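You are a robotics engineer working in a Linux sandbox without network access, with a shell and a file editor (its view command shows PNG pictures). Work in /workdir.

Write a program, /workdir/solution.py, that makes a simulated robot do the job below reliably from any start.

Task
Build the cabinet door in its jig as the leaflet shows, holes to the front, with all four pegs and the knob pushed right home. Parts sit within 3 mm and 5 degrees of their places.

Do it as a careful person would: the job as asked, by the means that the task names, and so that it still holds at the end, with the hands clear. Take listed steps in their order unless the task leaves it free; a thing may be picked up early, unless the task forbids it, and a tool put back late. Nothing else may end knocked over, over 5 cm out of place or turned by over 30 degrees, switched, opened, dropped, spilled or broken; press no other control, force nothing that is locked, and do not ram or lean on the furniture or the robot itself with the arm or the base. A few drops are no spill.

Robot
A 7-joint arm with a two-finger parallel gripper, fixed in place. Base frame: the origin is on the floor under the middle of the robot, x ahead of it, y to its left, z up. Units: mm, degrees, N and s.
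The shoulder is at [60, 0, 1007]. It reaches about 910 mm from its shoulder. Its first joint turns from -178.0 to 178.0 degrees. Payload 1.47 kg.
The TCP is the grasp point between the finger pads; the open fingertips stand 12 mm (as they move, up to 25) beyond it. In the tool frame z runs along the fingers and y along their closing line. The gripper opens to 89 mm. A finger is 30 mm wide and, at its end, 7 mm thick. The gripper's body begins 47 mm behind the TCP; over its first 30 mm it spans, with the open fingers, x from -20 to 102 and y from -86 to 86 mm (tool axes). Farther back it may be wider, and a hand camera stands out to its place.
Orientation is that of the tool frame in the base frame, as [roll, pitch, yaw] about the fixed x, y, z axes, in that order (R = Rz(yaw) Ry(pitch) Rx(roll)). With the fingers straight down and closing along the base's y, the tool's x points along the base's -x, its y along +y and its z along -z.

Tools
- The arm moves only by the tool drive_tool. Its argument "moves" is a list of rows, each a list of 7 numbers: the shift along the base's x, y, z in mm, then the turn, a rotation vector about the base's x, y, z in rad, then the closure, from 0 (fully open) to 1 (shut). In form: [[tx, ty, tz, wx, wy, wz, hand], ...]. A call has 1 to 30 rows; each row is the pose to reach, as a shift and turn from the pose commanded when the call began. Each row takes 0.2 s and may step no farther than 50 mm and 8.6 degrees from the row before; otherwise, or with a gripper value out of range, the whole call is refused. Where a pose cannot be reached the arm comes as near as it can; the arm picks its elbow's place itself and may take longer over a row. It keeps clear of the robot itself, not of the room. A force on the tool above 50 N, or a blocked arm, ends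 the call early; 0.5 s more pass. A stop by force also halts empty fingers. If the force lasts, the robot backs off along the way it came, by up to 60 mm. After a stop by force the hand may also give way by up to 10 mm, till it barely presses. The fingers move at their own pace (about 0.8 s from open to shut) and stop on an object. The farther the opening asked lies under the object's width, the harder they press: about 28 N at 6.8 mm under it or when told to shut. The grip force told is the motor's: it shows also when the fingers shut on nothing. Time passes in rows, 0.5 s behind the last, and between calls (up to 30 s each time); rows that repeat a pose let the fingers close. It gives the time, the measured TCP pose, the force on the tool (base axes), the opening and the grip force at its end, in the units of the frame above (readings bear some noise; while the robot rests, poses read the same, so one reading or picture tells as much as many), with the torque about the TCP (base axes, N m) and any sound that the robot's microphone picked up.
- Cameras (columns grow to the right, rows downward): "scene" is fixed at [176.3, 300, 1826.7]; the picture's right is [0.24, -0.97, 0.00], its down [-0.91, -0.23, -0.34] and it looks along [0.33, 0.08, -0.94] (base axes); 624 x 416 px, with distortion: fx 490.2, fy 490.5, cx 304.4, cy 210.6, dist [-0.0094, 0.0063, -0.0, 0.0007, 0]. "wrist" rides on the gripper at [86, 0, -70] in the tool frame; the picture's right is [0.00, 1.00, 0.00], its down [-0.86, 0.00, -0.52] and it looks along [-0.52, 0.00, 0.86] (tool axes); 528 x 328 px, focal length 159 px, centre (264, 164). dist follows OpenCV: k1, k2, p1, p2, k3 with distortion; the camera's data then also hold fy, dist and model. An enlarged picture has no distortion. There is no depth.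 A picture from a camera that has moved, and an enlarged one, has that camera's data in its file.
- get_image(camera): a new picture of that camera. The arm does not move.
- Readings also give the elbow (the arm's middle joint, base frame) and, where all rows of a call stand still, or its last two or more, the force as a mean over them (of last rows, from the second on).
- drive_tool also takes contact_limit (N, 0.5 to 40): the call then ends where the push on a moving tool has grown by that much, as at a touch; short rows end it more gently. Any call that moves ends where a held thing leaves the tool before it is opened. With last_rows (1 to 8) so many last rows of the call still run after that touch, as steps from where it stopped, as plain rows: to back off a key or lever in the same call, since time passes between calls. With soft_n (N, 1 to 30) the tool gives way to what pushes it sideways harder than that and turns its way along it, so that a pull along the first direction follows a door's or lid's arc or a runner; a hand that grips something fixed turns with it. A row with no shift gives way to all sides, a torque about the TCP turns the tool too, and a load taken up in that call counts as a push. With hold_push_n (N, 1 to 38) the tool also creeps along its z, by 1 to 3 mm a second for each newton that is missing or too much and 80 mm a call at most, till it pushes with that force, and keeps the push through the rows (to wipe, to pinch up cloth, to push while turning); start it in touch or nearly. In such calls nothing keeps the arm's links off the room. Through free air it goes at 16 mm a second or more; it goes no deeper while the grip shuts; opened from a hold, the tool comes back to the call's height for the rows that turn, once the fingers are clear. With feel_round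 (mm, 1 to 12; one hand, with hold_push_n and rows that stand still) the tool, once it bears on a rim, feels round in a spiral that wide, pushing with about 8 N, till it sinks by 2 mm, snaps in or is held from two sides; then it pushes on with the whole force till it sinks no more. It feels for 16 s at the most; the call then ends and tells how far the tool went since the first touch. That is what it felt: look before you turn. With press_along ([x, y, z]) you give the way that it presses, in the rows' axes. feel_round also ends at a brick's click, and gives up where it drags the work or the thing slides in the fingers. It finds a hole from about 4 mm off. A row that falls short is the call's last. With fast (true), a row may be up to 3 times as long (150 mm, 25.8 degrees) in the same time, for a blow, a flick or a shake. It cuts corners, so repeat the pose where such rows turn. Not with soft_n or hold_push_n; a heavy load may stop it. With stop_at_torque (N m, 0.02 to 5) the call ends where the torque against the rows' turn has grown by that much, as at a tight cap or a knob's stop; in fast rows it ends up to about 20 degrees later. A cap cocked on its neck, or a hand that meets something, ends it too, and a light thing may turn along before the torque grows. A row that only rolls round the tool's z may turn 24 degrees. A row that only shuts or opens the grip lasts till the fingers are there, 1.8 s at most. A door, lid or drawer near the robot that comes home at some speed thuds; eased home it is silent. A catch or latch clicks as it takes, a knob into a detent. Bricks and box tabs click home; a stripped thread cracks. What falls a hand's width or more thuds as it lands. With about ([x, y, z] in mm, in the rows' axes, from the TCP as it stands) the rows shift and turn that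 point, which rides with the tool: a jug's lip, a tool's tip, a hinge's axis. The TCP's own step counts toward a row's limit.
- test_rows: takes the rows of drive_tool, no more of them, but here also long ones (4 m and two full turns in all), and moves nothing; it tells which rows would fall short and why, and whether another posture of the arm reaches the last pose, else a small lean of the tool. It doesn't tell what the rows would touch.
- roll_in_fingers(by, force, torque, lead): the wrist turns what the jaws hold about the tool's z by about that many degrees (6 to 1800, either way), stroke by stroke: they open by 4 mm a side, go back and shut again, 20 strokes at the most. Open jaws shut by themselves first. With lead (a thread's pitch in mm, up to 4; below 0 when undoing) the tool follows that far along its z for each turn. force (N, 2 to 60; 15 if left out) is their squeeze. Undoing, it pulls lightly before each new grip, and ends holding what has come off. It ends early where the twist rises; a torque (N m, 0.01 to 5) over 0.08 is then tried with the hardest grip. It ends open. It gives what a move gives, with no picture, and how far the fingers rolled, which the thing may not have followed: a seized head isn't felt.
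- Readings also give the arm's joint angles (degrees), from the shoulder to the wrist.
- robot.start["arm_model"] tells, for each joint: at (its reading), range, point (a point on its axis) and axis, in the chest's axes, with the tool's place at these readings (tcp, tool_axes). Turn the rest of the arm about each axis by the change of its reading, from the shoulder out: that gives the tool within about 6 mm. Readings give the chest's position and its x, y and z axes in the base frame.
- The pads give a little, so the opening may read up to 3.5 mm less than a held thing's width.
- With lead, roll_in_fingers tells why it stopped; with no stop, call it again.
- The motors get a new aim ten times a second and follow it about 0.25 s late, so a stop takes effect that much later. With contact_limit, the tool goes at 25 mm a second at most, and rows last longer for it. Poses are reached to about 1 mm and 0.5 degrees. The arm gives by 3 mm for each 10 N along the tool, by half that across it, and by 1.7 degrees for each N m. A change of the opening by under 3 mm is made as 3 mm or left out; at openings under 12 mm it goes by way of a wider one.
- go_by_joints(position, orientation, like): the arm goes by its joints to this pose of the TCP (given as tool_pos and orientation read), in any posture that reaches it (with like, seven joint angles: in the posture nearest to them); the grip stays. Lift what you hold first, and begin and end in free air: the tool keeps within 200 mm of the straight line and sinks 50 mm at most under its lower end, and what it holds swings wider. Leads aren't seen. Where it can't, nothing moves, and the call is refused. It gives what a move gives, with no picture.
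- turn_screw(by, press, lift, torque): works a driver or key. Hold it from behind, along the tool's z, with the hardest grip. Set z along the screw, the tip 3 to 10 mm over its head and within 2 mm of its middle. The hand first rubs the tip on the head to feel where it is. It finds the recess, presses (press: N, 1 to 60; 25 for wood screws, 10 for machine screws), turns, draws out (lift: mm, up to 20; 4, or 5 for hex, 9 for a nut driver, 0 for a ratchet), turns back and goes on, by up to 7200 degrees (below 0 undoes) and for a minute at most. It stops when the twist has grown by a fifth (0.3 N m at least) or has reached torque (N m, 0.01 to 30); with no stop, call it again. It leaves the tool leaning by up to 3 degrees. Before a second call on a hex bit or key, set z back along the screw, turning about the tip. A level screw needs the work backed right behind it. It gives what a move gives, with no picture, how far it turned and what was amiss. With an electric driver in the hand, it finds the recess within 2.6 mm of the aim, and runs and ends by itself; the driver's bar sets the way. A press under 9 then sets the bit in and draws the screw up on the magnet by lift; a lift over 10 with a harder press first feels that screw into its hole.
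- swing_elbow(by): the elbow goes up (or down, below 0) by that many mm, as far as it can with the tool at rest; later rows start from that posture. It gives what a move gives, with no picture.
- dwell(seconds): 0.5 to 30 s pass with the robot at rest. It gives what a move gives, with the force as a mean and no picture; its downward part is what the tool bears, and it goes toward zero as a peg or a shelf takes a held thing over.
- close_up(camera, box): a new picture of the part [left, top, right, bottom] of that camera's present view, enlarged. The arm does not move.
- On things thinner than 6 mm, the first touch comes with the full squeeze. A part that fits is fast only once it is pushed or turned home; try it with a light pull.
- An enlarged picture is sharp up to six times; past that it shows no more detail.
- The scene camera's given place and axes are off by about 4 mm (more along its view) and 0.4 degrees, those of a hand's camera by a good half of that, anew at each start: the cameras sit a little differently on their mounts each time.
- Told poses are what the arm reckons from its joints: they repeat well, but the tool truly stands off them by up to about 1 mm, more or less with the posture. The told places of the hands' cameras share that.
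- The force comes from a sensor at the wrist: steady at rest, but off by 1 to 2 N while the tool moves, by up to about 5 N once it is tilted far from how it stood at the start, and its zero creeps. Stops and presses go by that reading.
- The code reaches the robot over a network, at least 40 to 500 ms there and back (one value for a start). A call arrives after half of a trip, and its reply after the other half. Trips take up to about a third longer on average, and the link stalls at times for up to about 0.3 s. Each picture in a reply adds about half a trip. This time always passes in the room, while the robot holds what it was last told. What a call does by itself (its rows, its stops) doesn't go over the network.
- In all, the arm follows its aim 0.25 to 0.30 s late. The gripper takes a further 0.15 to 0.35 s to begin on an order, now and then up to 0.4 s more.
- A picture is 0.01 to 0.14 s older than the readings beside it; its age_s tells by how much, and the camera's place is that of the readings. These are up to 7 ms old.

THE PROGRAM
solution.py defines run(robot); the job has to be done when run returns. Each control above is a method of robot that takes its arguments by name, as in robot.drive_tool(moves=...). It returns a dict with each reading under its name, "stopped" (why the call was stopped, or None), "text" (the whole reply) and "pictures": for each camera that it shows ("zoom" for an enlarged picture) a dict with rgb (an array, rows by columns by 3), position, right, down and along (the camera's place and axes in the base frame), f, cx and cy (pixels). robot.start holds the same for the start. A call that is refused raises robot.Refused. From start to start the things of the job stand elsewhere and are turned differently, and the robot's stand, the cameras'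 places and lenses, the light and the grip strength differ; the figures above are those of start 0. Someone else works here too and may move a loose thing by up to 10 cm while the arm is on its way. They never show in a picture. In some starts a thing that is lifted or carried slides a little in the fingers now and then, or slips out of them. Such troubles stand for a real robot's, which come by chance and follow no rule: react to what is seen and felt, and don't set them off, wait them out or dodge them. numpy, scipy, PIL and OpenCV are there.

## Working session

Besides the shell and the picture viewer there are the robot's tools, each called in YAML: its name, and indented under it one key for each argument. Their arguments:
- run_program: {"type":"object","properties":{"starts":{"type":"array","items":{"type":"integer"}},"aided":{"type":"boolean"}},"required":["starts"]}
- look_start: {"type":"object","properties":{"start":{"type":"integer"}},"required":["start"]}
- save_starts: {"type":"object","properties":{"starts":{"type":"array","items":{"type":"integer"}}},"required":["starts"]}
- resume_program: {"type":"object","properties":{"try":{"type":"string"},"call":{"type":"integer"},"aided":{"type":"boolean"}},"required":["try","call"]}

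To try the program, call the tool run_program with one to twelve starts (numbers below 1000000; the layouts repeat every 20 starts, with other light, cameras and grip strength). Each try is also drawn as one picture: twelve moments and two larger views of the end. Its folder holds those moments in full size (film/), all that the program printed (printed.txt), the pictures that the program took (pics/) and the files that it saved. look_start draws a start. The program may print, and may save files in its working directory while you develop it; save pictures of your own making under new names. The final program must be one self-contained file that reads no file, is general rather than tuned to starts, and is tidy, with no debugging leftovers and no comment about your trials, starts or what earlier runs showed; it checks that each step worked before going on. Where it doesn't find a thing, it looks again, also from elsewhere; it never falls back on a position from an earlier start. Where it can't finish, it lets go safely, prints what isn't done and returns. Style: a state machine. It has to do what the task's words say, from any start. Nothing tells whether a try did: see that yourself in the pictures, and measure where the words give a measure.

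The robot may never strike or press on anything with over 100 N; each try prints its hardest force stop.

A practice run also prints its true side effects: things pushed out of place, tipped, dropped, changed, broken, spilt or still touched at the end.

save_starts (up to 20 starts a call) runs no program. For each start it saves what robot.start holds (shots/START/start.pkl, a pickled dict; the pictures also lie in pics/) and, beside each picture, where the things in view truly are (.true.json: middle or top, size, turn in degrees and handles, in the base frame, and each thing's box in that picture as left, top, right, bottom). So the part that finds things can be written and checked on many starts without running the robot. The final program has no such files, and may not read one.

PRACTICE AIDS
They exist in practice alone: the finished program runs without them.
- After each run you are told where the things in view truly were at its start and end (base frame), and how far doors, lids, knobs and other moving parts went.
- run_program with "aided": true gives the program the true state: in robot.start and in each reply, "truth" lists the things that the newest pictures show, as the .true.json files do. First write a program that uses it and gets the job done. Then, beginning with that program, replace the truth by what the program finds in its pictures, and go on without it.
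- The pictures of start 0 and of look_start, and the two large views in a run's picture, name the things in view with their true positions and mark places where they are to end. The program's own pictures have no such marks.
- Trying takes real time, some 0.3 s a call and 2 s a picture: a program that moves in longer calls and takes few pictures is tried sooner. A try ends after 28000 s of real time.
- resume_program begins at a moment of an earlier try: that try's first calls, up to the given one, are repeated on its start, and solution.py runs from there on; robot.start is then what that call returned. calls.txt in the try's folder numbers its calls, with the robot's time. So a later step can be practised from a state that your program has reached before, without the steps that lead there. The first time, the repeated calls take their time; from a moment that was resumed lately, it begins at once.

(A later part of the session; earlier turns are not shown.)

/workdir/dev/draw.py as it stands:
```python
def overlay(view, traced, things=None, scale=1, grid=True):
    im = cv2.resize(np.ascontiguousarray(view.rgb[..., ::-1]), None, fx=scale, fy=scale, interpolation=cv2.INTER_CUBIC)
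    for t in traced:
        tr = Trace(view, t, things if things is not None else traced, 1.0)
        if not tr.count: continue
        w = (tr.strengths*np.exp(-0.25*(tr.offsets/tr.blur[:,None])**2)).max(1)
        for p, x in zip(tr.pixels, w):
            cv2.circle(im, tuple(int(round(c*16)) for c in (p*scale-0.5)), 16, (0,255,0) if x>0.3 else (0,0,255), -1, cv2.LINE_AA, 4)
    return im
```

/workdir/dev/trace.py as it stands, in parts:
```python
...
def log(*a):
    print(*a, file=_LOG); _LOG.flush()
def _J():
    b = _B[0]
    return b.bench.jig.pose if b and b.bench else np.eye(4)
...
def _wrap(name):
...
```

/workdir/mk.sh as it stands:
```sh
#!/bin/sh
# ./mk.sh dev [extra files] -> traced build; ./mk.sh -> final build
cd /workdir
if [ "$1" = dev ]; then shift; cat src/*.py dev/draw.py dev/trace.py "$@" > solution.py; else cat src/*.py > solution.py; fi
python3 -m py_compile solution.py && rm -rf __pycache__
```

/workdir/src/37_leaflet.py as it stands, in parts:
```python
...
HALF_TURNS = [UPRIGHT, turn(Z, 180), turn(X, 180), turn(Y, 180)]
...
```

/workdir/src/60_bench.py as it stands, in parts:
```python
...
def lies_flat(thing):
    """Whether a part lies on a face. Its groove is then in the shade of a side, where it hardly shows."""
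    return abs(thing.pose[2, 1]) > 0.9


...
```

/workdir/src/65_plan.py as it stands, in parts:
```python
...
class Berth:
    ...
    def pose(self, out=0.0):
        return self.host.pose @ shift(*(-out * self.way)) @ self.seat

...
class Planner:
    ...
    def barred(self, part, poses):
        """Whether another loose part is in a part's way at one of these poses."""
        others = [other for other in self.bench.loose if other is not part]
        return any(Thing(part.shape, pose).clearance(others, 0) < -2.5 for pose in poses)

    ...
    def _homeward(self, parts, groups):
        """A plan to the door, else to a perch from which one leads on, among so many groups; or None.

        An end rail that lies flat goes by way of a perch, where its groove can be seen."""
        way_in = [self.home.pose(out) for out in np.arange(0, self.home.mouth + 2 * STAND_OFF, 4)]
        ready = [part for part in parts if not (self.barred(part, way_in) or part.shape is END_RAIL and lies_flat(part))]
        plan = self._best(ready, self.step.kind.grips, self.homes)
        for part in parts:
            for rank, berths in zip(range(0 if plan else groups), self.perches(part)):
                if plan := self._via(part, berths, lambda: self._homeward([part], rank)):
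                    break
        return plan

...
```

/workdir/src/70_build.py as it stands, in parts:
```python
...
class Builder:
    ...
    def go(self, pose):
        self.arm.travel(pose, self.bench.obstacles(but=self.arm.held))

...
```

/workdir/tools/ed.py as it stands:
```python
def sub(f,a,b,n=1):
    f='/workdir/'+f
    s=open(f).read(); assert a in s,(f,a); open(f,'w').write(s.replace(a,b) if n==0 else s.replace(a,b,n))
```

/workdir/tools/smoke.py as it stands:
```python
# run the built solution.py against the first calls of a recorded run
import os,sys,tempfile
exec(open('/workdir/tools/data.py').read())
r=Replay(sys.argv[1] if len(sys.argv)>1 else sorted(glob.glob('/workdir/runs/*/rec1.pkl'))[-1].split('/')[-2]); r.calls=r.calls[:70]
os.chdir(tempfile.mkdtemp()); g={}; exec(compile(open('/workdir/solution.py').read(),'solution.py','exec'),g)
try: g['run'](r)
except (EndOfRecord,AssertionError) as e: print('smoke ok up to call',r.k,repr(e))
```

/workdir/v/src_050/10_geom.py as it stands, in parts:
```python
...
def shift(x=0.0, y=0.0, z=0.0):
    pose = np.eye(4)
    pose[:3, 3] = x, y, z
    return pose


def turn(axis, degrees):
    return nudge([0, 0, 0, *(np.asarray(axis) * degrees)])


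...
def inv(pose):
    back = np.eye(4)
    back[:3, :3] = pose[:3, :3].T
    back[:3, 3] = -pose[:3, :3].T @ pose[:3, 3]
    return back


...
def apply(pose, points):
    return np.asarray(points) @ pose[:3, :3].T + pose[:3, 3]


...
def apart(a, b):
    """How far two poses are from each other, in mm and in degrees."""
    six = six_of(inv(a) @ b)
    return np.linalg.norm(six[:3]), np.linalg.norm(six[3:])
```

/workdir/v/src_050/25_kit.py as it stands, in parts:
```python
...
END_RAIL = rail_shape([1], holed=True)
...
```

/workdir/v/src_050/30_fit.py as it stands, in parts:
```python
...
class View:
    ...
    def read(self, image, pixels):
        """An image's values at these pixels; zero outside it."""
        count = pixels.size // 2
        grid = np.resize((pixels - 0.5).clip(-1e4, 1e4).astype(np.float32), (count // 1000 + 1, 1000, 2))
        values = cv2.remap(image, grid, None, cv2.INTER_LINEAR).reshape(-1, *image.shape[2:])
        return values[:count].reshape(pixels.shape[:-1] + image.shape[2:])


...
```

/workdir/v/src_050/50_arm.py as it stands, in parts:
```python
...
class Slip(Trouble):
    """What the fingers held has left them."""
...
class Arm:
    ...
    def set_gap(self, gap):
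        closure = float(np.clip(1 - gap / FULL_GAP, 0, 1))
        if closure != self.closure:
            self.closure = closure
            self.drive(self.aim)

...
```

```bash
cd /workdir && python3 - <<'E'
exec(open('tools/ed.py').read())
sub('src/65_plan.py','''        ready = [part for part in parts if not (self.barred(part, way_in) or part.shape is END_RAIL and lies_flat(part))]
''','''        ready = [part for part in parts
                 if not self.barred(part, way_in) and not (part.shape is END_RAIL and lies_flat(part))]
''')
E
awk 'length>120' src/*.py; cat tools/msome.sh tools/fakeall.sh; cat dev/topple.py; ls tools dev data | head -120
```

```text
# msome.sh OUT k1 k2 .. (like p8 n3)
cd /workdir; export OMP_NUM_THREADS=1; o=$1; shift; : > $o
for c in "$@"; do echo $c | sed 's/^./& /'; done | xargs -P2 -L1 timeout ${T:-200} python3 tools/monte.py >> $o 2>&1
sed 's/  */ /g; s/\. / /g; s/\[ /[/g; s/\.\]/]/g; s/ \]/]/g; s/approach: there is //; s/ the [a-z ]*$//; s/ x \[.*\] low/ low/' $o | cut -c1-170
cd /workdir; (timeout 550 python3 -u tools/fake.py $1 > /tmp/o1 2>&1 & timeout 550 python3 -u tools/fake.py $2 > /tmp/o2 2>&1; wait); cat /tmp/o1 /tmp/o2 | uniq | sed -E 's/[A-Z]{3} c0 g16 0\/-?[0-9]+>0\/-?[0-9]+ s[0-5],[0-5] \| //g; s/PEG c[0-9]+ g1[06] 25\/-?[0-9]+v>25\/90v s[0-9],[0-9] \| //g' | cut -c1-420
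# ======================= dev: take the groove-up hinge stile for one that stands top down, till it lies =======================
_T = {'state': 0}
_approach, _choose, _topple = Builder.approach, Builder.choose, Builder.topple
@functools.wraps(_approach)
def approach(self):
    part = self.bench.stock(self.step.kind)[0]
    if abs(part.pose[2, 2]) < 0.8: _T['state'] = 1
    if _T['state'] == 0 and part.pose[2, 2] > 0.9: part.pose = part.pose @ turn(X, 180)
    return _approach(self)
@functools.wraps(_topple)
def topple(self):
    if self.bench.jig.place[0] > 500:
        self.plan.pick[2, 3] = BENCH_TOP + 42 + fingertip(0)
    return _topple(self)
@functools.wraps(_choose)
def choose(self):
    return None if self.steps[0].part or self.rounds > 8 else _choose(self)
Builder.approach, Builder.choose, Builder.topple = approach, choose, topple
data:
fcases.pkl
first_026_start100.pkl
first_026_start101.pkl
first_026_start103.pkl
first_026_start114.pkl
first_026_start116.pkl
first_026_start117.pkl
first_027_start123.pkl
first_027_start129.pkl
first_027_start132.pkl
first_027_start138.pkl
first_028_start140.pkl
first_028_start141.pkl
first_028_start144.pkl
first_028_start145.pkl
first_028_start146.pkl
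first_028_start147.pkl
first_028_start148.pkl
first_028_start150.pkl
first_028_start151.pkl
first_029_start152.pkl
first_029_start153.pkl
first_029_start154.pkl
first_029_start155.pkl
first_029_start156.pkl
first_029_start157.pkl
first_029_start159.pkl
first_029_start162.pkl
first_029_start163.pkl
first_030_start200.pkl
first_030_start201.pkl
first_030_start202.pkl
first_030_start203.pkl
first_030_start205.pkl
first_030_start207.pkl
first_030_start210.pkl
first_030_start212.pkl
first_031_start220.pkl
first_031_start221.pkl
first_031_start222.pkl
first_031_start223.pkl
first_031_start225.pkl
first_031_start227.pkl
first_031_start230.pkl
first_031_start232.pkl
first_032_start221.pkl
first_032_start222.pkl
first_032_start223.pkl
first_032_start224.pkl
first_032_start226.pkl
first_032_start227.pkl
first_032_start228.pkl
first_032_start229.pkl
first_033_start240.pkl
first_033_start241.pkl
first_033_start242.pkl
first_033_start249.pkl
first_033_start252.pkl
first_033_start253.pkl
first_033_start254.pkl
first_033_start256.pkl
first_033_start257.pkl
first_034_start260.pkl
first_034_start263.pkl
first_034_start265.pkl
first_034_start270.pkl
first_034_start271.pkl
first_034_start279.pkl
first_036_start289.pkl
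first_036_start290.pkl
first_036_start291.pkl
first_036_start292.pkl
first_036_start293.pkl
first_036_start294.pkl
first_036_start295.pkl
first_036_start296.pkl
first_036_start297.pkl
first_037_start298.pkl
first_037_start299.pkl
first_037_start300.pkl
first_037_start301.pkl
first_037_start302.pkl
first_037_start303.pkl
first_037_start304.pkl
first_037_start305.pkl
first_037_start310.pkl
first_038_start306.pkl
first_038_start307.pkl
first_038_start308.pkl
first_038_start309.pkl
first_038_start311.pkl
first_038_start312.pkl
first_038_start313.pkl
first_038_start314.pkl
first_038_start315.pkl
first_039_start316.pkl
first_039_start317.pkl
first_039_start318.pkl
first_039_start319.pkl
first_039_start321.pkl
first_039_start322.pkl
first_039_start323.pkl
first_039_start325.pkl
first_039_start330.pkl
first_042_start346.pkl
first_044_start361.pkl
first_044_start368.pkl
first_044_start372.pkl
held_026_start100.pkl
held_026_start116.pkl
held_026_start117.pkl
held_027_start100.pkl
held_027_start116.pkl
held_027_start117.pkl
held_027_start122.pkl
held_027_start123.pkl
held_027_start129.pkl
held_027_start132.pkl
held_027_start138.pkl
```

```bash
cd /workdir && time sh tools/msome.sh /tmp/r r0 r1 r2 r3 r4 r5 r6 r7 r8 r9 r10 r11 r12 r13 r14 r15
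```

```text
r 0 L3 1s OK right rail [118 -75 22] low-76 END OOR [-4.38 65.29 28.3 34.03 21.14 112.93 63.69]
r 1 L2 3s OK left rail [-115 -105 22] low-105 END|MID|END 
r 2 L9 1s OK middle rail [27 -74 22] low-74 MID 
r 3 L14 10s OK left rail [48 -98 10] low-140 END|MID|END P|LOO|END 
r 4 L1 12s OK left rail [-163 -185 10] low-185 END|MID|END P|LOO|END 
r 6 L16 2s OK left rail [55 -102 22] low-102 END 
r 7 L14 3s OK middle rail [-316 -53 22] low-149 MID 
r 8 L11 1s OK right rail [35 -63 22] low-70 END 
r 5 L5 11s OK middle rail [-321 -104 22] low-104 MID P|MID 
r 9 L17 4s OK middle rail [-328 -167 10] low-167 MID P|MID 
r 10 L11 14s OK left rail [1 -111 10] low-111 END|MID|END P|LOO|END 
r 11 L1 11s OK left rail [128 -141 22] low-144 END|MID|END P|LOO|END 
r 13 L3 5s OK left rail [-307 -106 22] low-146 END|MID|END P|LOO|END 
r 14 L6 1s OK middle rail [-93 -73 22] low-77 MID 
r 12 L10 10s OK right rail [74 -65 22] low-140 END P|LOO|END 
r 15 L0 1s OK right rail [126 -94 22] low-93 END OOR [12.32 62.34 32.38 31.09 6.6 100.09 76.8]
real	0m53.506s
user	1m43.570s
sys	0m0.678s
```

```bash
cd /workdir && grep -n "OOR" -B8 -A4 tools/fake.py tools/monte.py | head -80
```

```text
tools/fake.py-28-    def drive_tool(self,moves,**k):
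tools/fake.py-29-        p0=self.p.copy(); self.n+=len(moves); assert len(moves)<=30
tools/fake.py-30-        for m in np.array(moves):
tools/fake.py-31-            p=p0.copy(); p[:3,3]+=m[:3]; p[:3,:3]=Rotation.from_rotvec(m[3:6]).as_matrix()@p[:3,:3]
tools/fake.py-32-            d,a=apart(p,self.p); assert d<49 and a<8.5,(d,a)
tools/fake.py-33-            j=self.k.solve(p,self.j,relax=False)
tools/fake.py-34-            if j is None or abs(j[2])>100:
tools/fake.py-35-                o=self.k.postures(p); j=min(o,key=lambda e:abs(e[1]-self.j)[6])[1] if o else j
tools/fake.py:36:            if j is None: print('OOR',self.j); return self.reply('out of reach')
tools/fake.py-37-            self.p,self.j=p,j
tools/fake.py-38-            if self.b.arm.held: self.low=min(self.low,(inv(self.b.bench.jig.pose)@p@self.b.arm.in_hand)[1,3])
tools/fake.py-39-        self.g=max(88.8*(1-m[6]),self.b.plan.grip.width if self.b.plan else 0)
tools/fake.py-40-        return self.reply()
```

```bash
cd /workdir && export OMP_NUM_THREADS=1; time sh tools/fakeall.sh "0 1 2 3 4 5 6 7 8 9" "10 11 12 13 14 15 16 17 18 19" | cut -c1-260
```

```text
0 47s rows 1242 y-166 END c27 g16 18/180^>18/180^ s0,0 | PAN c12 g16 32/0v>32/180v s0,0 | PAN c4 g16 8/0^>8/0^ s0,0 | KNO c8 g16 60/0^>30/90v s8,2
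1 21s rows 1206 y-176 PAN c3 g16 0/180>0/-180 s0,0 | KNO c40 g16 18/123v>63/90^ PERCH s0,5 | KNO c13 g16 18/90^>0/-90 s0,0
2 23s rows 1302 y-148 PAN c3 g16 0/180>0/-180 s0,0 | KNO c15 g16 72/116^>9/0v PERCH s5,0 | KNO c4 g16 0/0>18/90v s0,0
3 19s rows 1204 y-176 PAN c3 g16 0/180>0/-180 s0,0 | KNO c8 g16 60/30^>30/90v s1,0
4 15s rows 1114 y-162 PAN c2 g16 8/0^>8/0^ s2,0 | KNO c8 g16 60/30^>30/90v s1,0
5 14s rows 1202 y-160 PAN c3 g16 0/180>0/-180 s0,0 | KNO c4 g16 0/94>18/90v s0,0
6 15s rows 1195 y-170 PAN c3 g16 0/180>0/-180 s0,0 | PEG c16 g5 25/82v>25/90v s2,0 | KNO c34 g10 14/-74>18/90v s0,0
7 15s rows 1168 y-181 PAN c3 g16 0/180>0/-180 s0,0 | KNO c4 g16 0/-16>18/90v s0,0
8 18s rows 1203 y-182 PAN c3 g16 0/180>0/-180 s0,0 | KNO c13 g16 45/-59^>45/90v s0,1
9 14s rows 1242 y-155 PAN c3 g16 0/180>0/-180 s0,0 | KNO c4 g16 0/92>18/90v s0,0
10 14s rows 1180 y-163 HIN c13 g16 0/-180>0/-180 s0,0 | PAN c2 g16 8/-180^>8/-180^ s0,0 | KNO c4 g16 0/7>18/90v s0,0
11 14s rows 1219 y-177 PAN c3 g16 0/180>0/-180 s0,0 | KNO c4 g16 0/13>18/90v s0,0
12 27s rows 1037 y-183 PAN c9 g16 32/0v>32/0v s0,0 | PAN c20 g24 24/7^>24/0^ TIP s0,0 | PEG c9 g16 25/90v>25/90v s0,10 | KNO c13 g16 18/-8^>0/-90 s0,0
13 14s rows 1226 y-184 PAN c3 g16 0/180>0/-180 s0,0 | KNO c4 g16 0/-57>18/90v s0,0
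14 35s rows 1173 y-150 PAN c9 g16 32/0v>32/0v s0,0 | PAN c20 g24 24/7^>24/0^ TIP s0,0 | PEG c15 g16 25/90v>25/90v s0,10 | KNO c20 g5 29/-24>0/0 PERCH s5,0 | KNO c4 g16 0/180>18/90v s0,0
15 18s rows 1212 y-174 PAN c3 g16 0/180>0/-180 s0,0 | KNO c13 g16 45/-59^>45/90v s1,1
16 55s rows 1325 y-186 END c27 g16 18/180^>18/180^ s0,0 | PAN c12 g16 32/0v>32/180v s0,0 | PAN c4 g16 8/0^>8/0^ s0,0 | KNO c40 g5 0/-40>0/0 PERCH s0,0 | KNO c10 g16 9/-180^>9/90v s0,6
17 44s rows 1288 y-190 END c27 g16 18/180^>18/180^ s0,0 | PAN c12 g16 32/0v>32/180v s0,0 | PAN c4 g16 8/0^>8/0^ s0,0 | KNO c30 g10 9/-103^>9/90v s0,9
18 16s rows 1226 y-189 PAN c3 g16 0/180>0/-180 s0,0 | KNO c10 g16 9/-136^>9/90v s0,11
19 15s rows 1190 y-185 PAN c3 g16 0/180>0/-180 s0,0 | KNO c4 g16 0/76>18/90v s0,0
real	4m12.871s
user	7m27.321s
sys	0m0.362s
```

```bash
cd /workdir && cat tools/st.sh; ls -d runs/053* 2>/dev/null || ls | head -50; cat dev/trace.py | head -80
```

```text
#!/bin/sh
# st.sh run... : compact story of a run: troubles, releases, perches, drags, finds
for r in "$@"; do echo "--- $r"; awk '/^== (grasp)/{if ($0 !~ /HOME/ || $0 ~ /w45/) print; next} /^== (drag|topple|lever|let_go|give_up|press|feel_seated)/{print; next} /own release|TROUBLE|CRASH|MISSING|ERR/{print; t=1; next} t && /^  found/{print} t==1 && /TRUE/{print; t=2}' /workdir/runs/$r/log.txt | sed 's/  */ /g; s/\[ /[/g; s/ \]/]/g; s/mounts.*)]//; s/; the commanded.*//' | cut -c1-${W:-150}; done
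runs/053_start1
runs/053_start12
runs/053_start2
runs/053_start6
runs/053_start9
# ======================= dev tracing (not part of the program) =======================
import pickle, time, traceback, sys, re
np.set_printoptions(precision=2, suppress=True, linewidth=200)
_RECS = [open('rec0.pkl', 'wb')]; _LOG = open('log.txt', 'w'); _B = [None]; _N = [0]; _CALLS = [0]; _TRUTH = [None]; _NOW = []; _VIEWS = []
NAMES = {id(v): k for k, v in list(globals().items()) if isinstance(v, Shape)}
TRUE_NAMES = {'HINGE_STILE': 'hinge stile', 'KNOB_STILE': 'knob stile', 'END_RAIL': 'end rail', 'MIDDLE_RAIL': 'middle rail', 'PANEL': 'door panel', 'PEG': 'square peg', 'KNOB': 'wooden knob'}
def _dump(x):
    if _RECS[-1].tell() > 33e6: _RECS.append(open('rec%d.pkl' % len(_RECS), 'wb'))
    pickle.dump(x, _RECS[-1]); _RECS[-1].flush()
def log(*a):
    print(*a, file=_LOG); _LOG.flush()
def _J():
    b = _B[0]
    return b.bench.jig.pose if b and b.bench else np.eye(4)
def _name(t):
    return NAMES.get(id(getattr(t, 'shape', None)), 'door')
def _truth(r):
    if r.get('truth'):
        J = _J(); old = _TRUTH[0] or set()
        now = {'%s %s y%.0f t%.0f' % (t['name'], apply(inv(J), t['centre']).round(1), (t['yaw'] - heading(J[:3, 0]) + 180) % 360 - 180, t.get('tilt', -1)) for t in r['truth'] if 'centre' in t}
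        for s in sorted(now - old): log('      TRUE', s)
        _TRUTH[0] = old | now
        _NOW.extend(t for t in r['truth'] if 'centre' in t)
def _err(part):
    c = [(part.place - t['centre']) @ _J()[:3, :3] for t in _NOW if t['name'] == TRUE_NAMES.get(_name(part))]
    if not c: return 'err ?'
    e = min(c, key=np.linalg.norm)
    return ('ERR %s' if np.linalg.norm(e) > 2.5 else 'err %s') % e.round(1)
_call = Arm.call
def call(self, control, **a):
    _CALLS[0] += 1
    r = _call(self, control, **a)
    J = _J()
    _dump((control, a, r if control == 'close_up' else {k: v for k, v in r.items() if k != 'pictures'}))
    if 'tool_pos' in r and control not in ('close_up', 'get_image'):
        extra = ''; del _NOW[:]; del _VIEWS[:]
        if control == 'drive_tool':
            m = np.array(a['moves'][-1]); extra = 'n%d %s r%.0f %s' % (len(a['moves']), (m[:3] @ J[:3, :3]).round(1), np.degrees(np.linalg.norm(m[3:6])), {k: v for k, v in a.items() if k != 'moves'} or '')
        known = ('time', 'tool_pos', 'orientation', 'ft_force', 'moment', 'finger_gap', 'gripper_force', 'joint angles', 'elbow', 'chest', 'mean', 'joints allow')
        text = ' / '.join(l for l in r['text'].splitlines() if not l.startswith(known))
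        text = re.sub('the force on the tool changed by as much as was asked[^/]*', 'touch ', text)
        log('   #%d t%.0f' % (_CALLS[0], r['time']), control[:5], extra, '->', apply(inv(J), r['tool_pos']).round(1), 'F', (np.array(r['ft_force']) @ J[:3, :3]).round().astype(int), 'gap', r['finger_gap'], 'sq%.0f' % r['gripper_force'], text[:260], np.round(r['joint angles']).astype(int) if control != 'drive_tool' or 'reach' in text else '')
    _truth(r)
    return r
Arm.call = call
_look = Eyes.look
def look(self, *a, **k):
    _VIEWS.append(_look(self, *a, **k)); return _VIEWS[-1]
Eyes.look = look
def _draw(views, traced, things):
    _N[0] += 1
    ims = [overlay(v, traced, things) for v in views[:4]]
    h = max(i.shape[0] for i in ims)
    cv2.imwrite('m%03d.jpg' % _N[0], np.hstack([np.pad(i, ((0, h - i.shape[0]), (0, 0), (0, 0))) for i in ims]), [1, 92])
def _moved(u, p):
    J = _J()
    return '%s at %s d %s %s' % (_name(u), apply(inv(J), u.place).round(1), ((u.place - p[:3, 3]) @ J[:3, :3]).round(1), (six_of(u.pose @ inv(p))[3:] @ J[:3, :3]).round(1))
_sight = Builder.sight
def sight(self, part, *a, **k):
    p = part.pose; del _VIEWS[:]
    s = _sight(self, part, *a, **k); host = self.plan.berth.host
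    _draw(_VIEWS, [part, host], [host] + [t for t in self.bench.things() if t not in self.bench.door and t.shape is not host.shape])
    log('  M%03d sight %.2f' % (_N[0], s), _moved(part, p), _err(part), 'host', six_of(inv(self.plan.berth.nominal) @ host.pose).round(1), 'proud %.1f' % self.plan.berth.proud(part))
    return s
Builder.sight = sight
_confirm = Bench.confirm
def confirm(self, views, part):
    p = part.pose; del _RATED[:]
    s = _confirm(self, views, part)
    _draw(views, [part], self.things())
    log('  M%03d confirm' % _N[0], s, ' '.join(_RATED), _moved(part, p), _err(part))
    return s
Bench.confirm = confirm
_RATED = []
_examine = Swarm.examine
def examine(self, pose, level, **k):
    r, t = _examine(self, pose, level, **k); t.r = r; _RATED.append('%.0f%s' % (100 * r, '' if level else '/')); return r, t
Swarm.examine = examine
_take = Bench.take_stock
def take_stock(self, views, doubted):
```

```bash
cd /workdir && W=170 sh tools/st.sh 053_start1 053_start12 053_start2 053_start6 053_start9 | grep -v "found" | head -40; for r in 1 12 2 6 9; do grep "TRUE hinge" runs/053_start$r/log.txt | awk '{print $0}' | sed 's/  */ /g' | awk 'NR<=3 || 1' | tail -2; done; sed -n 80,140p dev/trace.py
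```

```text
--- 053_start1
== topple hinge stile cpu 40 
== drag hinge stile cpu 84 
== drag hinge stile cpu 126 
== grasp hinge stile cpu 159 grip w45 c29 gap 61 [0. 0. -1.] perch
 M011 confirm True 36/ 33 0/ 48 53/ 48 75/ 69 0/ 64 HINGE_STILE at [2.2 24.5 102.9] d [2.2 -5. 0.4] [0. 0.3 -0.2] ERR [3.2 -0.7 0.9]
 TRUE hinge stile [-0.3 24.5 102.] y0 t90
--- 053_start12
 M002 confirm True 21/ 21 40/ 0/ 0/ 36/ HINGE_STILE at [-20.9 -92.1 23.2] d [-11.9 -16.5 0.5] [-40.4 -3.3 0.3] ERR [-12.4 -16.7 1.2]
== topple hinge stile cpu 172 
 TRUE hinge stile [-7.2 -99.5 9.] y4 t180
== grasp hinge stile cpu 207 grip w45 c29 gap 61 [-0. -0. -1.] perch
--- 053_start2
 M002 confirm True 19/ 23 43/ 24/ 0/ 0/ HINGE_STILE at [23.2 -93.1 25.2] d [-5.8 -15.9 2.6] [-35.4 -0.2 0.4] ERR [-6.6 -15.8 3.2]
 M003 confirm True 11/ 10 44/ 56/ 58/ 47/ HINGE_STILE at [29.6 -66.8 27.4] d [6.4 26.4 2.2] [72.1 0.7 0.1] ERR [-0.2 10.6 5.4]
== drag hinge stile cpu 704 
 TRUE hinge stile [29.9 -77.3 23.] y-2 t90
== grasp hinge stile cpu 831 grip w19 c5 gap 35 [-0. 0. -1.] perch
== topple hinge stile cpu 832 
== grasp hinge stile cpu 868 grip w45 c35 gap 61 [0.31 -0.01 -0.95] perch
 M013 confirm True 13/ 14 0/ 28 0/ 27 42/ 41 37/ 42 HINGE_STILE at [9.6 24.6 102.6] d [9.9 -5.2 0.1] [0. 0. 0.1] ERR [9.1 0.1 0.6]
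 TRUE hinge stile [-0.2 23.9 102.] y-0 t90
 M014 sight 0.46 HINGE_STILE at [0.4 -50.2 109.7] d [0. 0.1 -0.1] [-0.1 0.1 0.1] ERR [-11.2 0.2 -0.3] host [0.2 0.2 0.1 0.2 0. 0.] proud 47.3
 TRUE hinge stile [11.7 -0.9 110.] y180 t90
 M015 sight 0.44 HINGE_STILE at [4. -0.5 110.1] d [3.9 -0.3 0.5] [-0. 0.4 0.] ERR [-7.7 0.4 0.1] host [-0.2 0. -0. 0.3 -0. 0.] proud 47.6
 TRUE hinge stile [7.5 -0.9 109.] y180 t90
--- 053_start6
== grasp hinge stile cpu 82 grip w19 c5 gap 35 [-0. 0. -1.] perch
 M005 confirm True 18/ 18 0/ 36/ 0/ 0/ HINGE_STILE at [2.4 -92. 23.1] d [-1.9 -16.4 0.4] [-41.9 -0.5 -0.3] ERR [-1.5 -16.6 1.1]
== topple hinge stile cpu 97 
 TRUE hinge stile [4.6 -112.9 9.] y2 t180
== grasp hinge stile cpu 143 grip w45 c35 gap 61 [-0.31 -0.01 -0.95] perch
--- 053_start9
== grasp hinge stile cpu 249 grip w19 c5 gap 35 [-0. 0. -1.] perch
== topple hinge stile cpu 250 
== grasp hinge stile cpu 286 grip w45 c35 gap 61 [-0.31 0.01 -0.95] perch
 M010 confirm True 29/ 29 0/ 52 0/ 68 0/ 70/ 67 HINGE_STILE at [25.2 24.4 102.7] d [25.8 -5.2 0.2] [-0. 0. 0.1] ERR [24.5 0.4 0.7]
 M011 confirm True 46/ 47 0/ 0/ 29 47/ 61 0/ 45 HINGE_STILE at [11.7 24.3 102.4] d [-13.6 -0.1 -0.3] [0. 0.1 0.] ERR [10.9 0.3 0.4]
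 TRUE hinge stile [0.7 24. 103.] y180 t90
 TRUE hinge stile [-0.2 0.4 63. ] y0 t90
 TRUE hinge stile [-0.2 0.4 62. ] y0 t90
 TRUE hinge stile [-0.1 1. 63. ] y-0 t90
 TRUE hinge stile [-0.1 1. 62. ] y-0 t90
 TRUE hinge stile [ 1.1 -0.2 63. ] y180 t90
 TRUE hinge stile [ 0.4 -0.9 62. ] y180 t90
 TRUE hinge stile [-0.3 1. 63. ] y-0 t90
 TRUE hinge stile [-1. 0.3 62. ] y-0 t90
 TRUE hinge stile [-0. -0.7 63. ] y-0 t90
 TRUE hinge stile [-0. -0.7 62. ] y-0 t90
def take_stock(self, views, doubted):
    old = self.loose[:]
    _take(self, views, doubted)
    _draw([views[k] for k in (0, -3, -5, -2)], self.things(), self.things())
    log('  M%03d stock' % _N[0], len(self.loose), 'mounts', [six_of(m.pose).round(1) for m in _B[0].eyes.mounts.values()], 'MISSING %s' % [NAMES[id(k.shape)] for k in self.kinds.values() if self.missing(k)] if len(self.loose) + len(self.door) < 12 else '')
    for part in self.loose:
        if part not in old or 'ERR' in _err(part): log('  found' if part not in old else '  kept', _name(part), '%.2f' % part.r, six_of(inv(_J()) @ part.pose).round(), _err(part))
Bench.take_stock = take_stock
_init = Builder.__init__
def init(self, robot):
    _init(self, robot); _B[0] = self; _dump(robot.start)
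Builder.__init__ = init
def _wrap(name):
    f = getattr(Builder, name)
    @functools.wraps(f)
    def g(self, *a, **k):
        log('==', name, self.step.name if self.step else '', 'cpu %.0f' % time.process_time(),
            'grip w%d c%.0f gap %d %s %s' % (self.plan.grip.width, self.plan.grip.cost, self.plan.gap, (inv(_J()) @ self.plan.pick)[:3, 2].round(2), 'HOME' if self.plan.berth.final else 'perch') if name == 'grasp' else '')
        try: return f(self, *a, **k)
        except Trouble as t:
            log('!! TROUBLE', t); raise
        except Exception:
            log('!! CRASH', traceback.format_exc()); raise
    setattr(Builder, name, g)
for _n in 'find_jig calibrate survey approach grasp fit press check inspect recover finish give_up look_around carry release drag lever topple let_go feel_seated trace_slip'.split():
    if hasattr(Builder, _n): _wrap(_n)
```

```bash
cd /workdir && cat dev/flat.py dev/topdown.py; cat src/37_leaflet.py
```

```text
# ======================= dev: let each stile fall flat by an own release; stop after the knob stile =======================
_F = {'rng': None, 'todo': {0, 6}}
_carry = Builder.carry
@functools.wraps(_carry)
def carry(self):
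    arm = self.arm
    if _F['rng'] is None:
        _F['rng'] = np.random.default_rng(int(np.asarray(arm.robot.start['pictures']['scene']['rgb']).sum()) % 100000)
    rng = _F['rng']; k = self.steps.index(self.step)
    if k in _F['todo']:
        _F['todo'].remove(k)
        J = self.bench.jig.pose; part = arm.held
        roll = rng.choice([-1, 1]); y = rng.uniform(-105, -75)
        goal = J @ shift(rng.uniform(-20, 20), y + 10 * roll, (95 if k == 0 or roll > 0 else 260)) @ turn(Z, rng.uniform(-4, 4)) @ turn(X, roll * (35 if k == 0 or roll > 0 else 15))
        self.go(goal @ inv(arm.in_hand))
        log('** own release of', self.step.name, 'at', apply(inv(_J()), part.place).round(), roll)
        arm.held = None
        arm.set_gap(60); arm.set_gap(0)
        raise Slip('own release')
    return _carry(self)
Builder.carry = carry
_choose = Builder.choose
@functools.wraps(_choose)
def choose(self):
    return None if self.steps[6].part else _choose(self)
Builder.choose = choose
# ======================= dev: swap the stiles' roles, so that the "knob stile" truly stands groove up =======================
_T = {'state': 0}
_release, _choose, _grasp = Builder.release, Builder.choose, Builder.grasp
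@functools.wraps(_choose)
def choose(self):
    pair = [p for p in self.bench.loose if p.shape in STILES]
    if _T['state'] == 0 and len(pair) == 2:
        _T['state'] = 1
        h, k = sorted(pair, key=lambda p: p.shape is KNOB_STILE)
        h.shape, k.shape, h.pose = KNOB_STILE, HINGE_STILE, h.pose @ turn(X, 180)
    if self.steps[0].part and len(self.steps) > 2:
        self.steps[:] = [self.steps[0], self.steps[6]]
    return None if self.rounds > 5 else _choose(self)
@functools.wraps(_grasp)
def grasp(self):
    r = _grasp(self)
    return None if self.plan.grip.width == 45 else r
Builder.grasp, Builder.choose = grasp, choose
# ---------------------------------------------------------------------------
# The parts' kinds, and the leaflet's steps
# ---------------------------------------------------------------------------

@dataclass(eq=False)
class Grip:
    pose: np.ndarray        # the tool's pose on the part
    width: float
    cost: float = 0.0
    depth: float = 0.0      # how far the part reaches in between the fingers
    skew: float = 0.0       # how far it lies askew in them while they are open

    def tip(self):
        """How the part tips in the shut fingers as it is lifted."""
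        pivot = self.pose @ shift(z=fingertip(self.width) - self.depth / 2)
        return pivot @ turn(X, self.skew) @ inv(pivot)


@dataclass(eq=False)
class Kind:
    shape: Shape
    symmetries: list        # turns that leave it as it is
    rests: list             # turns in which it lies still
    grips: list             # grips in which it can be fitted
    handles: list           # grips in which it can only be moved
    perches: list           # groups of turns in which to set it down for a new grip, the best first
    head: Grip              # where the shut fingers press it home
    mouth: float            # how far from its seat it has to enter an opening
    plug: bool = False      # it is a tight fit and goes in from the front, not from above


@dataclass(eq=False)
class Step:
    name: str
    kind: Kind
    seat: np.ndarray        # the part's pose on the jig
    part: Thing = None      # the part that sits there
    done: bool = False      # it was seen to be right home


def grip_at(point, attitude, width, depth, aside=0.0, cost=0.0):
    """The grip that has a point `depth` behind the fingertips and `aside` from their middle."""
    return Grip(shift(*point) @ attitude @ shift(-aside, 0, depth - fingertip(width)), width, cost, depth)


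def fan(axes, width, points, tilts=range(0, 360, 18), cost=0.0):
    """Grips that close along the x of `axes`, from several directions, with more or less of the pads."""
    pads = [(12, 0), (7, 0), (2.5, 0)] + [(depth, aside * side) for side in SIDES for depth, aside in
                                         ((1.5, 3), (7, 7), (4, 7), (7, 12), (3, 12), (1.5, 14))]
    attitudes = [axes @ downward(yaw, tilt) for yaw in (0, 180) for tilt in tilts]
    return [grip_at(point, attitude, width, depth, aside, cost + 10 * rank + 60 / min(depth, 16 - abs(aside)))
            for rank, point in enumerate(points) for attitude in attitudes for depth, aside in pads]


def turns(axis, count):
    return [turn(axis, 360 * k / count) for k in range(count)]


def yawed(attitudes, count=2):
    return [yaw @ attitude for attitude in attitudes for yaw in turns(Z, count)]


UPRIGHT = np.eye(4)
HALF_TURNS = [UPRIGHT, turn(Z, 180), turn(X, 180), turn(Y, 180)]
ALONG_X, ALONG_Y, ALONG_Z = UPRIGHT, turn(Z, 90), turn(Y, 90)
SLANTS = np.array([18, 36, 54])     # tilts that lower the camera
KNOB_LEAN = 17.6        # how far the stem of a lying knob points down
TOPPLING = 34.0         # how far from flat a stile that stood top down is let go, to sink onto its side


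def top_grips(top, places, depths):
    return [grip_at([x, 0, top], downward(yaw), 19, depth, cost=abs(x) / 3 + 200 / depth - 200 / depths[0])
            for depth in depths for yaw in (-90, 90) for x in places]


def stiles(shape, mouth):
    along = [[x, 0, 0] for x in (0, 35, -35, 65, -65)]
    wide = fan(ALONG_Z, 45, along, cost=20)
    handles = fan(ALONG_Y, 19, along) + fan(ALONG_Y, 19, [[0, 0, z] for z in (12, -12, 20.5, -20.5)]) + wide
    perches = [yawed([UPRIGHT]), yawed([turn(X, side * (90 + lean)) for side in SIDES for lean in (0, TOPPLING)])]
    return Kind(shape, [UPRIGHT], turns(X, 4), top_grips(22.5, (0, 18, -18), (38, 22, 11)) + wide, handles, perches,
                grip_at([0, 0, 22.5], downward(), 0, 0), mouth)


def rails(shape, symmetries):
    grips = top_grips(55, [0], (32, 22, 11))
    for tilts, cost in ((SLANTS, 10), (-SLANTS, 22)):
        grips += fan(ALONG_Y, 19, [[0, 0, 40]], tilts, cost) + fan(ALONG_X, 45, [[0, 0, 35], [0, 0, 10]], tilts, cost)
    points = [[0, 0, 0], [0, 0, 35]]
    on_edge = [turn(Y, 90), turn(Y, -90)]
    rests, perches = [turn(X, 90), *on_edge, UPRIGHT], [yawed([turn(Z, 90) @ turn(X, 90), *on_edge])]
    return Kind(shape, symmetries, rests, grips, fan(ALONG_X, 45, points) + fan(ALONG_Y, 19, points), perches,
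                grip_at([0, 0, 83], downward(), 0, 0), 28)


def panels():
    grips = [grip_at([x, 0, z], downward(yaw, tilt), 6, 12, cost=(x ** 2 + (z - 28) ** 2) / 40 + abs(tilt) / 5)
             for x in (0, 11, -11, 28, -28) for z in (18, 28, 38, 50)
             for tilt in range(-40, 41, 8) for yaw in (-90, 90)]
    for grip in grips:      # the camera should see one of the panel's side edges
        grip.cost += np.clip(68 - abs(apply(grip.pose, LENS)[0]), 0, 15)
    rims = [(x, 62.5, tilt) for x in (0, 32) for tilt in (-25, 0, 25)]
    rims += [(45, 59, tilt) for tilt in (25, 45, 65)] + [(48, z, tilt) for z in (45, 30, 10) for tilt in (60, 90, 120)]
    handles = grips + [replace(grip_at([x, 0, z], downward(90 * side, tilt * side), 6, depth),
                               cost=400 / depth + skew ** 2 / 40, skew=skew)
                       for x, z, tilt in rims for side in SIDES for depth in (24, 15, 10)
                       for skew in (0, 20, -20, 35, -35, 48, -48)]
    return Kind(PANEL, HALF_TURNS, [turn(X, 90), turn(Y, 90), UPRIGHT], grips, handles, [],
                grip_at([0, 0, 62.5], downward(), 0, 0), 146)


def pegs():
    symmetries = [end @ roll for end in turns(Z, 2) for roll in turns(Y, 4)]
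    grips = [grip_at([0, -1, z], downward(0, 25), 8, 0, -15, 3 * (z + 2)) for z in np.arange(-2, 3.6, 0.5)]
    handles = fan(ALONG_X, 8, [[0, 0, 0], [0, 9, 0]]) + fan(ALONG_Y, 34, [[0, 0, 0]], (-18, 0, 18), 30)
    return Kind(PEG, symmetries, [UPRIGHT], grips, handles, [],
                grip_at([0, -17, -1], downward(0, 30), 0, 0, -15), 15, plug=True)


def knobs():
    grips = [grip_at([0, -12, 0], downward(0, tilt), 28, depth, aside, abs(tilt - 15) / 3 + 2 * (12 - depth - aside))
             for depth in (12.5, 10, 7.5) for aside in (-2, -9, -12) for tilt in (0, 9, KNOB_LEAN, 30, 45)]
    perches = [[turn(Z, yaw) @ turn(X, lean) for lean in (-KNOB_LEAN, 9) for yaw in (90, -90, 180)]]
    return Kind(KNOB, turns(Y, 24), [turn(X, -KNOB_LEAN), turn(X, 90)], grips, fan(ALONG_X, 28, [[0, -12, 0]]),
                perches, grip_at([0, -20.5, 0], downward(0, 30), 0, 0, -15), 12, plug=True)


def leaflet():
    """The steps, in their order."""
    end_rail, panel, peg = rails(END_RAIL, turns(X, 2)), panels(), pegs()
    return [Step('hinge stile', stiles(HINGE_STILE, 40), shift(0, 0, 62.5)),
            Step('left rail', end_rail, shift(-RAIL_X, 0, 140)),
            Step('middle rail', rails(MIDDLE_RAIL, HALF_TURNS), shift(0, 0, 140)),
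            Step('right rail', end_rail, shift(RAIL_X, 0, 140) @ turn(Z, 180)),
            Step('left panel', panel, shift(-PANEL_X, 0, 139.5)),
            Step('right panel', panel, shift(PANEL_X, 0, 139.5)),
            Step('knob stile', stiles(KNOB_STILE, 28), shift(0, 0, 217.5)),
            Step('lower left peg', peg, shift(-RAIL_X, -11.5, 70)),
            Step('lower right peg', peg, shift(RAIL_X, -11.5, 70)),
            Step('upper left peg', peg, shift(-RAIL_X, -11.5, 210)),
            Step('upper right peg', peg, shift(RAIL_X, -11.5, 210)),
            Step('knob', knobs(), shift(70, -18, 222))]
```

```bash
cd /workdir && cat > dev/wrong.py <<'E'
# ======================= dev: lay each stile on its holes by an own release, and mistake its groove side =======================
_F = {'rng': None, 'todo': {0, 6}, 'flat': None}
_carry = Builder.carry
@functools.wraps(_carry)
def carry(self):
    arm = self.arm
    if _F['rng'] is None:
        _F['rng'] = np.random.default_rng(int(np.asarray(arm.robot.start['pictures']['scene']['rgb']).sum()) % 100000)
    rng = _F['rng']; k = self.steps.index(self.step); _F['flat'] = None
    if k in _F['todo']:
        _F['todo'].remove(k)
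        J = self.bench.jig.pose; part = arm.held
        goal = J @ shift(rng.uniform(-20, 20), rng.uniform(-85, -65), 60) @ turn(Z, rng.uniform(-3, 3)) @ turn(X, 40)
        self.go(goal @ inv(arm.in_hand))
        log('** own release of', self.step.name, 'at', apply(inv(_J()), part.place).round())
        _F['flat'] = part.shape
        arm.held = None
        arm.set_gap(60); arm.set_gap(0)
        raise Slip('own release')
    return _carry(self)
Builder.carry = carry
_choose = Builder.choose
@functools.wraps(_choose)
def choose(self):
    for part in self.bench.loose:
        if part.shape is _F['flat'] and part.pose[2, 1] > 0.9:
            wrong = self.bench.jig.pose @ turn(X, 90) @ turn(Y, 180)
            log('** own release: groove was judged', 'wrongly' if apart(part.pose, wrong)[1] < 90 else 'rightly')
            part.pose = min((part.pose @ f for f in HALF_TURNS), key=lambda p: apart(p, wrong)[1])
    return None if self.steps[6].part else _choose(self)
Builder.choose = choose
_hollow, _upside = hollowness, Builder.upside_down
def upside_down(self):
    global hollowness
    seen = []
    def hollowness(*a):
        seen.append(_hollow(*a)); return seen[-1]
    r = _upside(self)
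    hollowness = _hollow
    if seen: log('** own release: upside_down', r, np.round(seen, 2))
    return r
Builder.upside_down = upside_down
_wrap('turn_over')
E
./mk.sh dev && OMP_NUM_THREADS=1 timeout 550 python3 tools/smoke.py 028_start148 2>&1 | tail -5; ./mk.sh dev dev/wrong.py
```

```text
smoke ok up to call 70 EndOfRecord()
```

run_program:
  starts: [2,12,6,9,1]
  aided: true

```text
start 2: the program ran to its end; ended at 552 s after 305 calls; force stops 0; side effects: none; picture: runs/054_start2/film.png
truly, at the start (base frame, mm): hinge stile middle [380.0, 268.0, 762.0], turned -47.0 degrees; knob stile middle [296.0, 252.0, 762.0], turned -46.0 degrees; end rail middle [141.0, 417.0, 829.0], turned -45.0 degrees; middle rail middle [198.0, 474.0, 829.0], turned -45.0 degrees; end rail middle [255.0, 530.0, 829.0], turned 135.0 degrees; door panel middle [566.0, 127.0, 808.0], turned -45.0 degrees; door panel middle [615.0, 177.0, 808.0], turned -45.0 degrees; square peg middle [462.0, 100.0, 766.0], turned -52.0 degrees; square peg middle [489.0, 69.0, 766.0], turned -40.0 degrees; square peg middle [517.0, 37.0, 766.0], turned -40.0 degrees; square peg middle [541.0, 23.0, 766.0], turned -47.0 degrees; wooden knob middle [614.0, -63.0, 760.0], turned -64.0 degrees
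truly, at the end (base frame, mm): hinge stile middle [414.0, 344.0, 802.0], turned -45.0 degrees; knob stile middle [413.0, 344.0, 957.0], turned -45.0 degrees; middle rail middle [413.0, 344.0, 880.0], turned -45.0 degrees; end rail middle [503.0, 254.0, 880.0], turned 135.0 degrees; door panel middle [369.0, 389.0, 879.0], turned -45.0 degrees; door panel middle [458.0, 300.0, 879.0], turned -45.0 degrees; square peg middle [462.0, 100.0, 766.0], turned -52.0 degrees; square peg middle [489.0, 69.0, 766.0], turned -40.0 degrees; square peg middle [517.0, 37.0, 766.0], turned -40.0 degrees; square peg middle [541.0, 23.0, 766.0], turned -47.0 degrees; wooden knob middle [614.0, -63.0, 760.0], turned -64.0 degrees
carry: own release
carry: own release

start 12: the program ran to its end; ended at 722 s after 336 calls; force stops 0; side effects: none; picture: runs/054_start12/film.png
truly, at the start (base frame, mm): hinge stile middle [531.0, 331.0, 762.0], turned -41.0 degrees; knob stile middle [463.0, 247.0, 762.0], turned -48.0 degrees; end rail middle [318.0, 453.0, 829.0], turned -45.0 degrees; middle rail middle [375.0, 509.0, 829.0], turned -45.0 degrees; end rail middle [431.0, 566.0, 829.0], turned 135.0 degrees; door panel middle [742.0, 163.0, 808.0], turned -45.0 degrees; door panel middle [792.0, 212.0, 808.0], turned -45.0 degrees; square peg middle [630.0, 138.0, 766.0], turned -48.0 degrees; square peg middle [661.0, 110.0, 766.0], turned -45.0 degrees; square peg middle [692.0, 77.0, 766.0], turned -51.0 degrees; square peg middle [720.0, 53.0, 766.0], turned -44.0 degrees; wooden knob middle [818.0, -41.0, 751.0], turned 37.0 degrees
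truly, at the end (base frame, mm): hinge stile middle [590.0, 379.0, 802.0], turned -45.0 degrees; knob stile middle [591.0, 379.0, 957.0], turned -45.0 degrees; end rail middle [681.0, 289.0, 880.0], turned 135.0 degrees; door panel middle [636.0, 334.0, 879.0], turned -45.0 degrees; square peg middle [630.0, 138.0, 766.0], turned -48.0 degrees; square peg middle [661.0, 110.0, 766.0], turned -45.0 degrees; square peg middle [692.0, 77.0, 766.0], turned -51.0 degrees; square peg middle [720.0, 53.0, 766.0], turned -44.0 degrees; wooden knob middle [818.0, -41.0, 751.0], turned 37.0 degrees
carry: own release
carry: own release

start 6: the program ran to its end; ended at 1273 s after 526 calls; force stops 0; side effects: none; picture: runs/054_start6/film.png
truly, at the start (base frame, mm): hinge stile middle [328.0, 322.0, 762.0], turned -43.0 degrees; knob stile middle [258.0, 271.0, 762.0], turned -58.0 degrees; end rail middle [106.0, 453.0, 829.0], turned -45.0 degrees; middle rail middle [163.0, 509.0, 829.0], turned -45.0 degrees; end rail middle [219.0, 566.0, 829.0], turned 135.0 degrees; door panel middle [530.0, 163.0, 808.0], turned -45.0 degrees; door panel middle [580.0, 212.0, 808.0], turned -45.0 degrees; square peg middle [428.0, 136.0, 766.0], turned -53.0 degrees; square peg middle [452.0, 104.0, 766.0], turned -44.0 degrees; square peg middle [488.0, 75.0, 766.0], turned -44.0 degrees; square peg middle [506.0, 53.0, 766.0], turned -45.0 degrees; wooden knob middle [538.0, -22.0, 751.0], turned -176.0 degrees
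truly, at the end (base frame, mm): hinge stile middle [378.0, 379.0, 802.0], turned -45.0 degrees; knob stile middle [379.0, 379.0, 957.0], turned -45.0 degrees; end rail middle [469.0, 289.0, 880.0], turned 135.0 degrees; door panel middle [423.0, 335.0, 879.0], turned -45.0 degrees; square peg middle [428.0, 136.0, 766.0], turned -53.0 degrees; square peg middle [452.0, 104.0, 766.0], turned -44.0 degrees; square peg middle [488.0, 75.0, 766.0], turned -44.0 degrees; square peg middle [506.0, 53.0, 766.0], turned -45.0 degrees; wooden knob middle [538.0, -22.0, 751.0], turned -176.0 degrees; leaflet middle [784.0, 425.0, 873.0], turned -52.0 degrees
carry: own release
carry: the part has left the fingers
release: a pose is out of reach
carry: own release
turn_over: a pose is out of reach

start 9: the program ran to its end; ended at 887 s after 401 calls; force stops 0; side effects: none; picture: runs/054_start9/film.png
truly, at the start (base frame, mm): hinge stile middle [388.0, 302.0, 762.0], turned -46.0 degrees; knob stile middle [394.0, 234.0, 762.0], turned -45.0 degrees; end rail middle [212.0, 417.0, 829.0], turned -45.0 degrees; middle rail middle [269.0, 474.0, 829.0], turned -45.0 degrees; end rail middle [325.0, 530.0, 829.0], turned 135.0 degrees; door panel middle [636.0, 127.0, 808.0], turned -45.0 degrees; door panel middle [686.0, 177.0, 808.0], turned -45.0 degrees; square peg middle [525.0, 110.0, 766.0], turned -67.0 degrees; square peg middle [559.0, 65.0, 766.0], turned -48.0 degrees; square peg middle [591.0, 39.0, 766.0], turned -41.0 degrees; square peg middle [612.0, 18.0, 766.0], turned -45.0 degrees; wooden knob middle [688.0, -80.0, 751.0], turned 138.0 degrees
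truly, at the end (base frame, mm): hinge stile middle [484.0, 344.0, 802.0], turned -45.0 degrees; knob stile middle [485.0, 344.0, 957.0], turned -45.0 degrees; end rail middle [394.0, 434.0, 880.0], turned -45.0 degrees; middle rail middle [485.0, 344.0, 880.0], turned -45.0 degrees; door panel middle [440.0, 388.0, 879.0], turned -45.0 degrees; door panel middle [530.0, 298.0, 879.0], turned -45.0 degrees; square peg middle [525.0, 110.0, 766.0], turned -67.0 degrees; square peg middle [559.0, 65.0, 766.0], turned -48.0 degrees; wooden knob middle [688.0, -80.0, 751.0], turned 138.0 degrees
carry: own release
carry: own release
turn_over: swing_elbow was refused: 400.4937378714603 is not a number from -400 to 400

start 1: the program ran to its end; ended at 640 s after 323 calls; force stops 0; side effects: none; picture: runs/054_start1/film.png
truly, at the start (base frame, mm): hinge stile middle [439.0, 244.0, 762.0], turned -46.0 degrees; knob stile middle [407.0, 179.0, 762.0], turned -46.0 degrees; end rail middle [247.0, 382.0, 829.0], turned -45.0 degrees; middle rail middle [304.0, 438.0, 829.0], turned -45.0 degrees; end rail middle [361.0, 495.0, 829.0], turned 135.0 degrees; door panel middle [672.0, 92.0, 808.0], turned -45.0 degrees; door panel middle [721.0, 142.0, 808.0], turned -45.0 degrees; square peg middle [561.0, 69.0, 766.0], turned -40.0 degrees; square peg middle [590.0, 39.0, 766.0], turned -45.0 degrees; square peg middle [619.0, 11.0, 766.0], turned -45.0 degrees; square peg middle [647.0, -18.0, 766.0], turned -45.0 degrees; wooden knob middle [739.0, -82.0, 760.0], turned -42.0 degrees
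truly, at the end (base frame, mm): hinge stile middle [520.0, 308.0, 802.0], turned -45.0 degrees; knob stile middle [520.0, 308.0, 957.0], turned -45.0 degrees; end rail middle [429.0, 399.0, 880.0], turned -45.0 degrees; end rail middle [610.0, 218.0, 880.0], turned 135.0 degrees; door panel middle [475.0, 354.0, 879.0], turned -45.0 degrees; door panel middle [565.0, 263.0, 879.0], turned -45.0 degrees; square peg middle [561.0, 69.0, 766.0], turned -40.0 degrees; square peg middle [590.0, 39.0, 766.0], turned -45.0 degrees; square peg middle [619.0, 11.0, 766.0], turned -45.0 degrees; square peg middle [647.0, -18.0, 766.0], turned -45.0 degrees; wooden knob middle [739.0, -82.0, 760.0], turned -42.0 degrees
carry: own release
carry: own release
```

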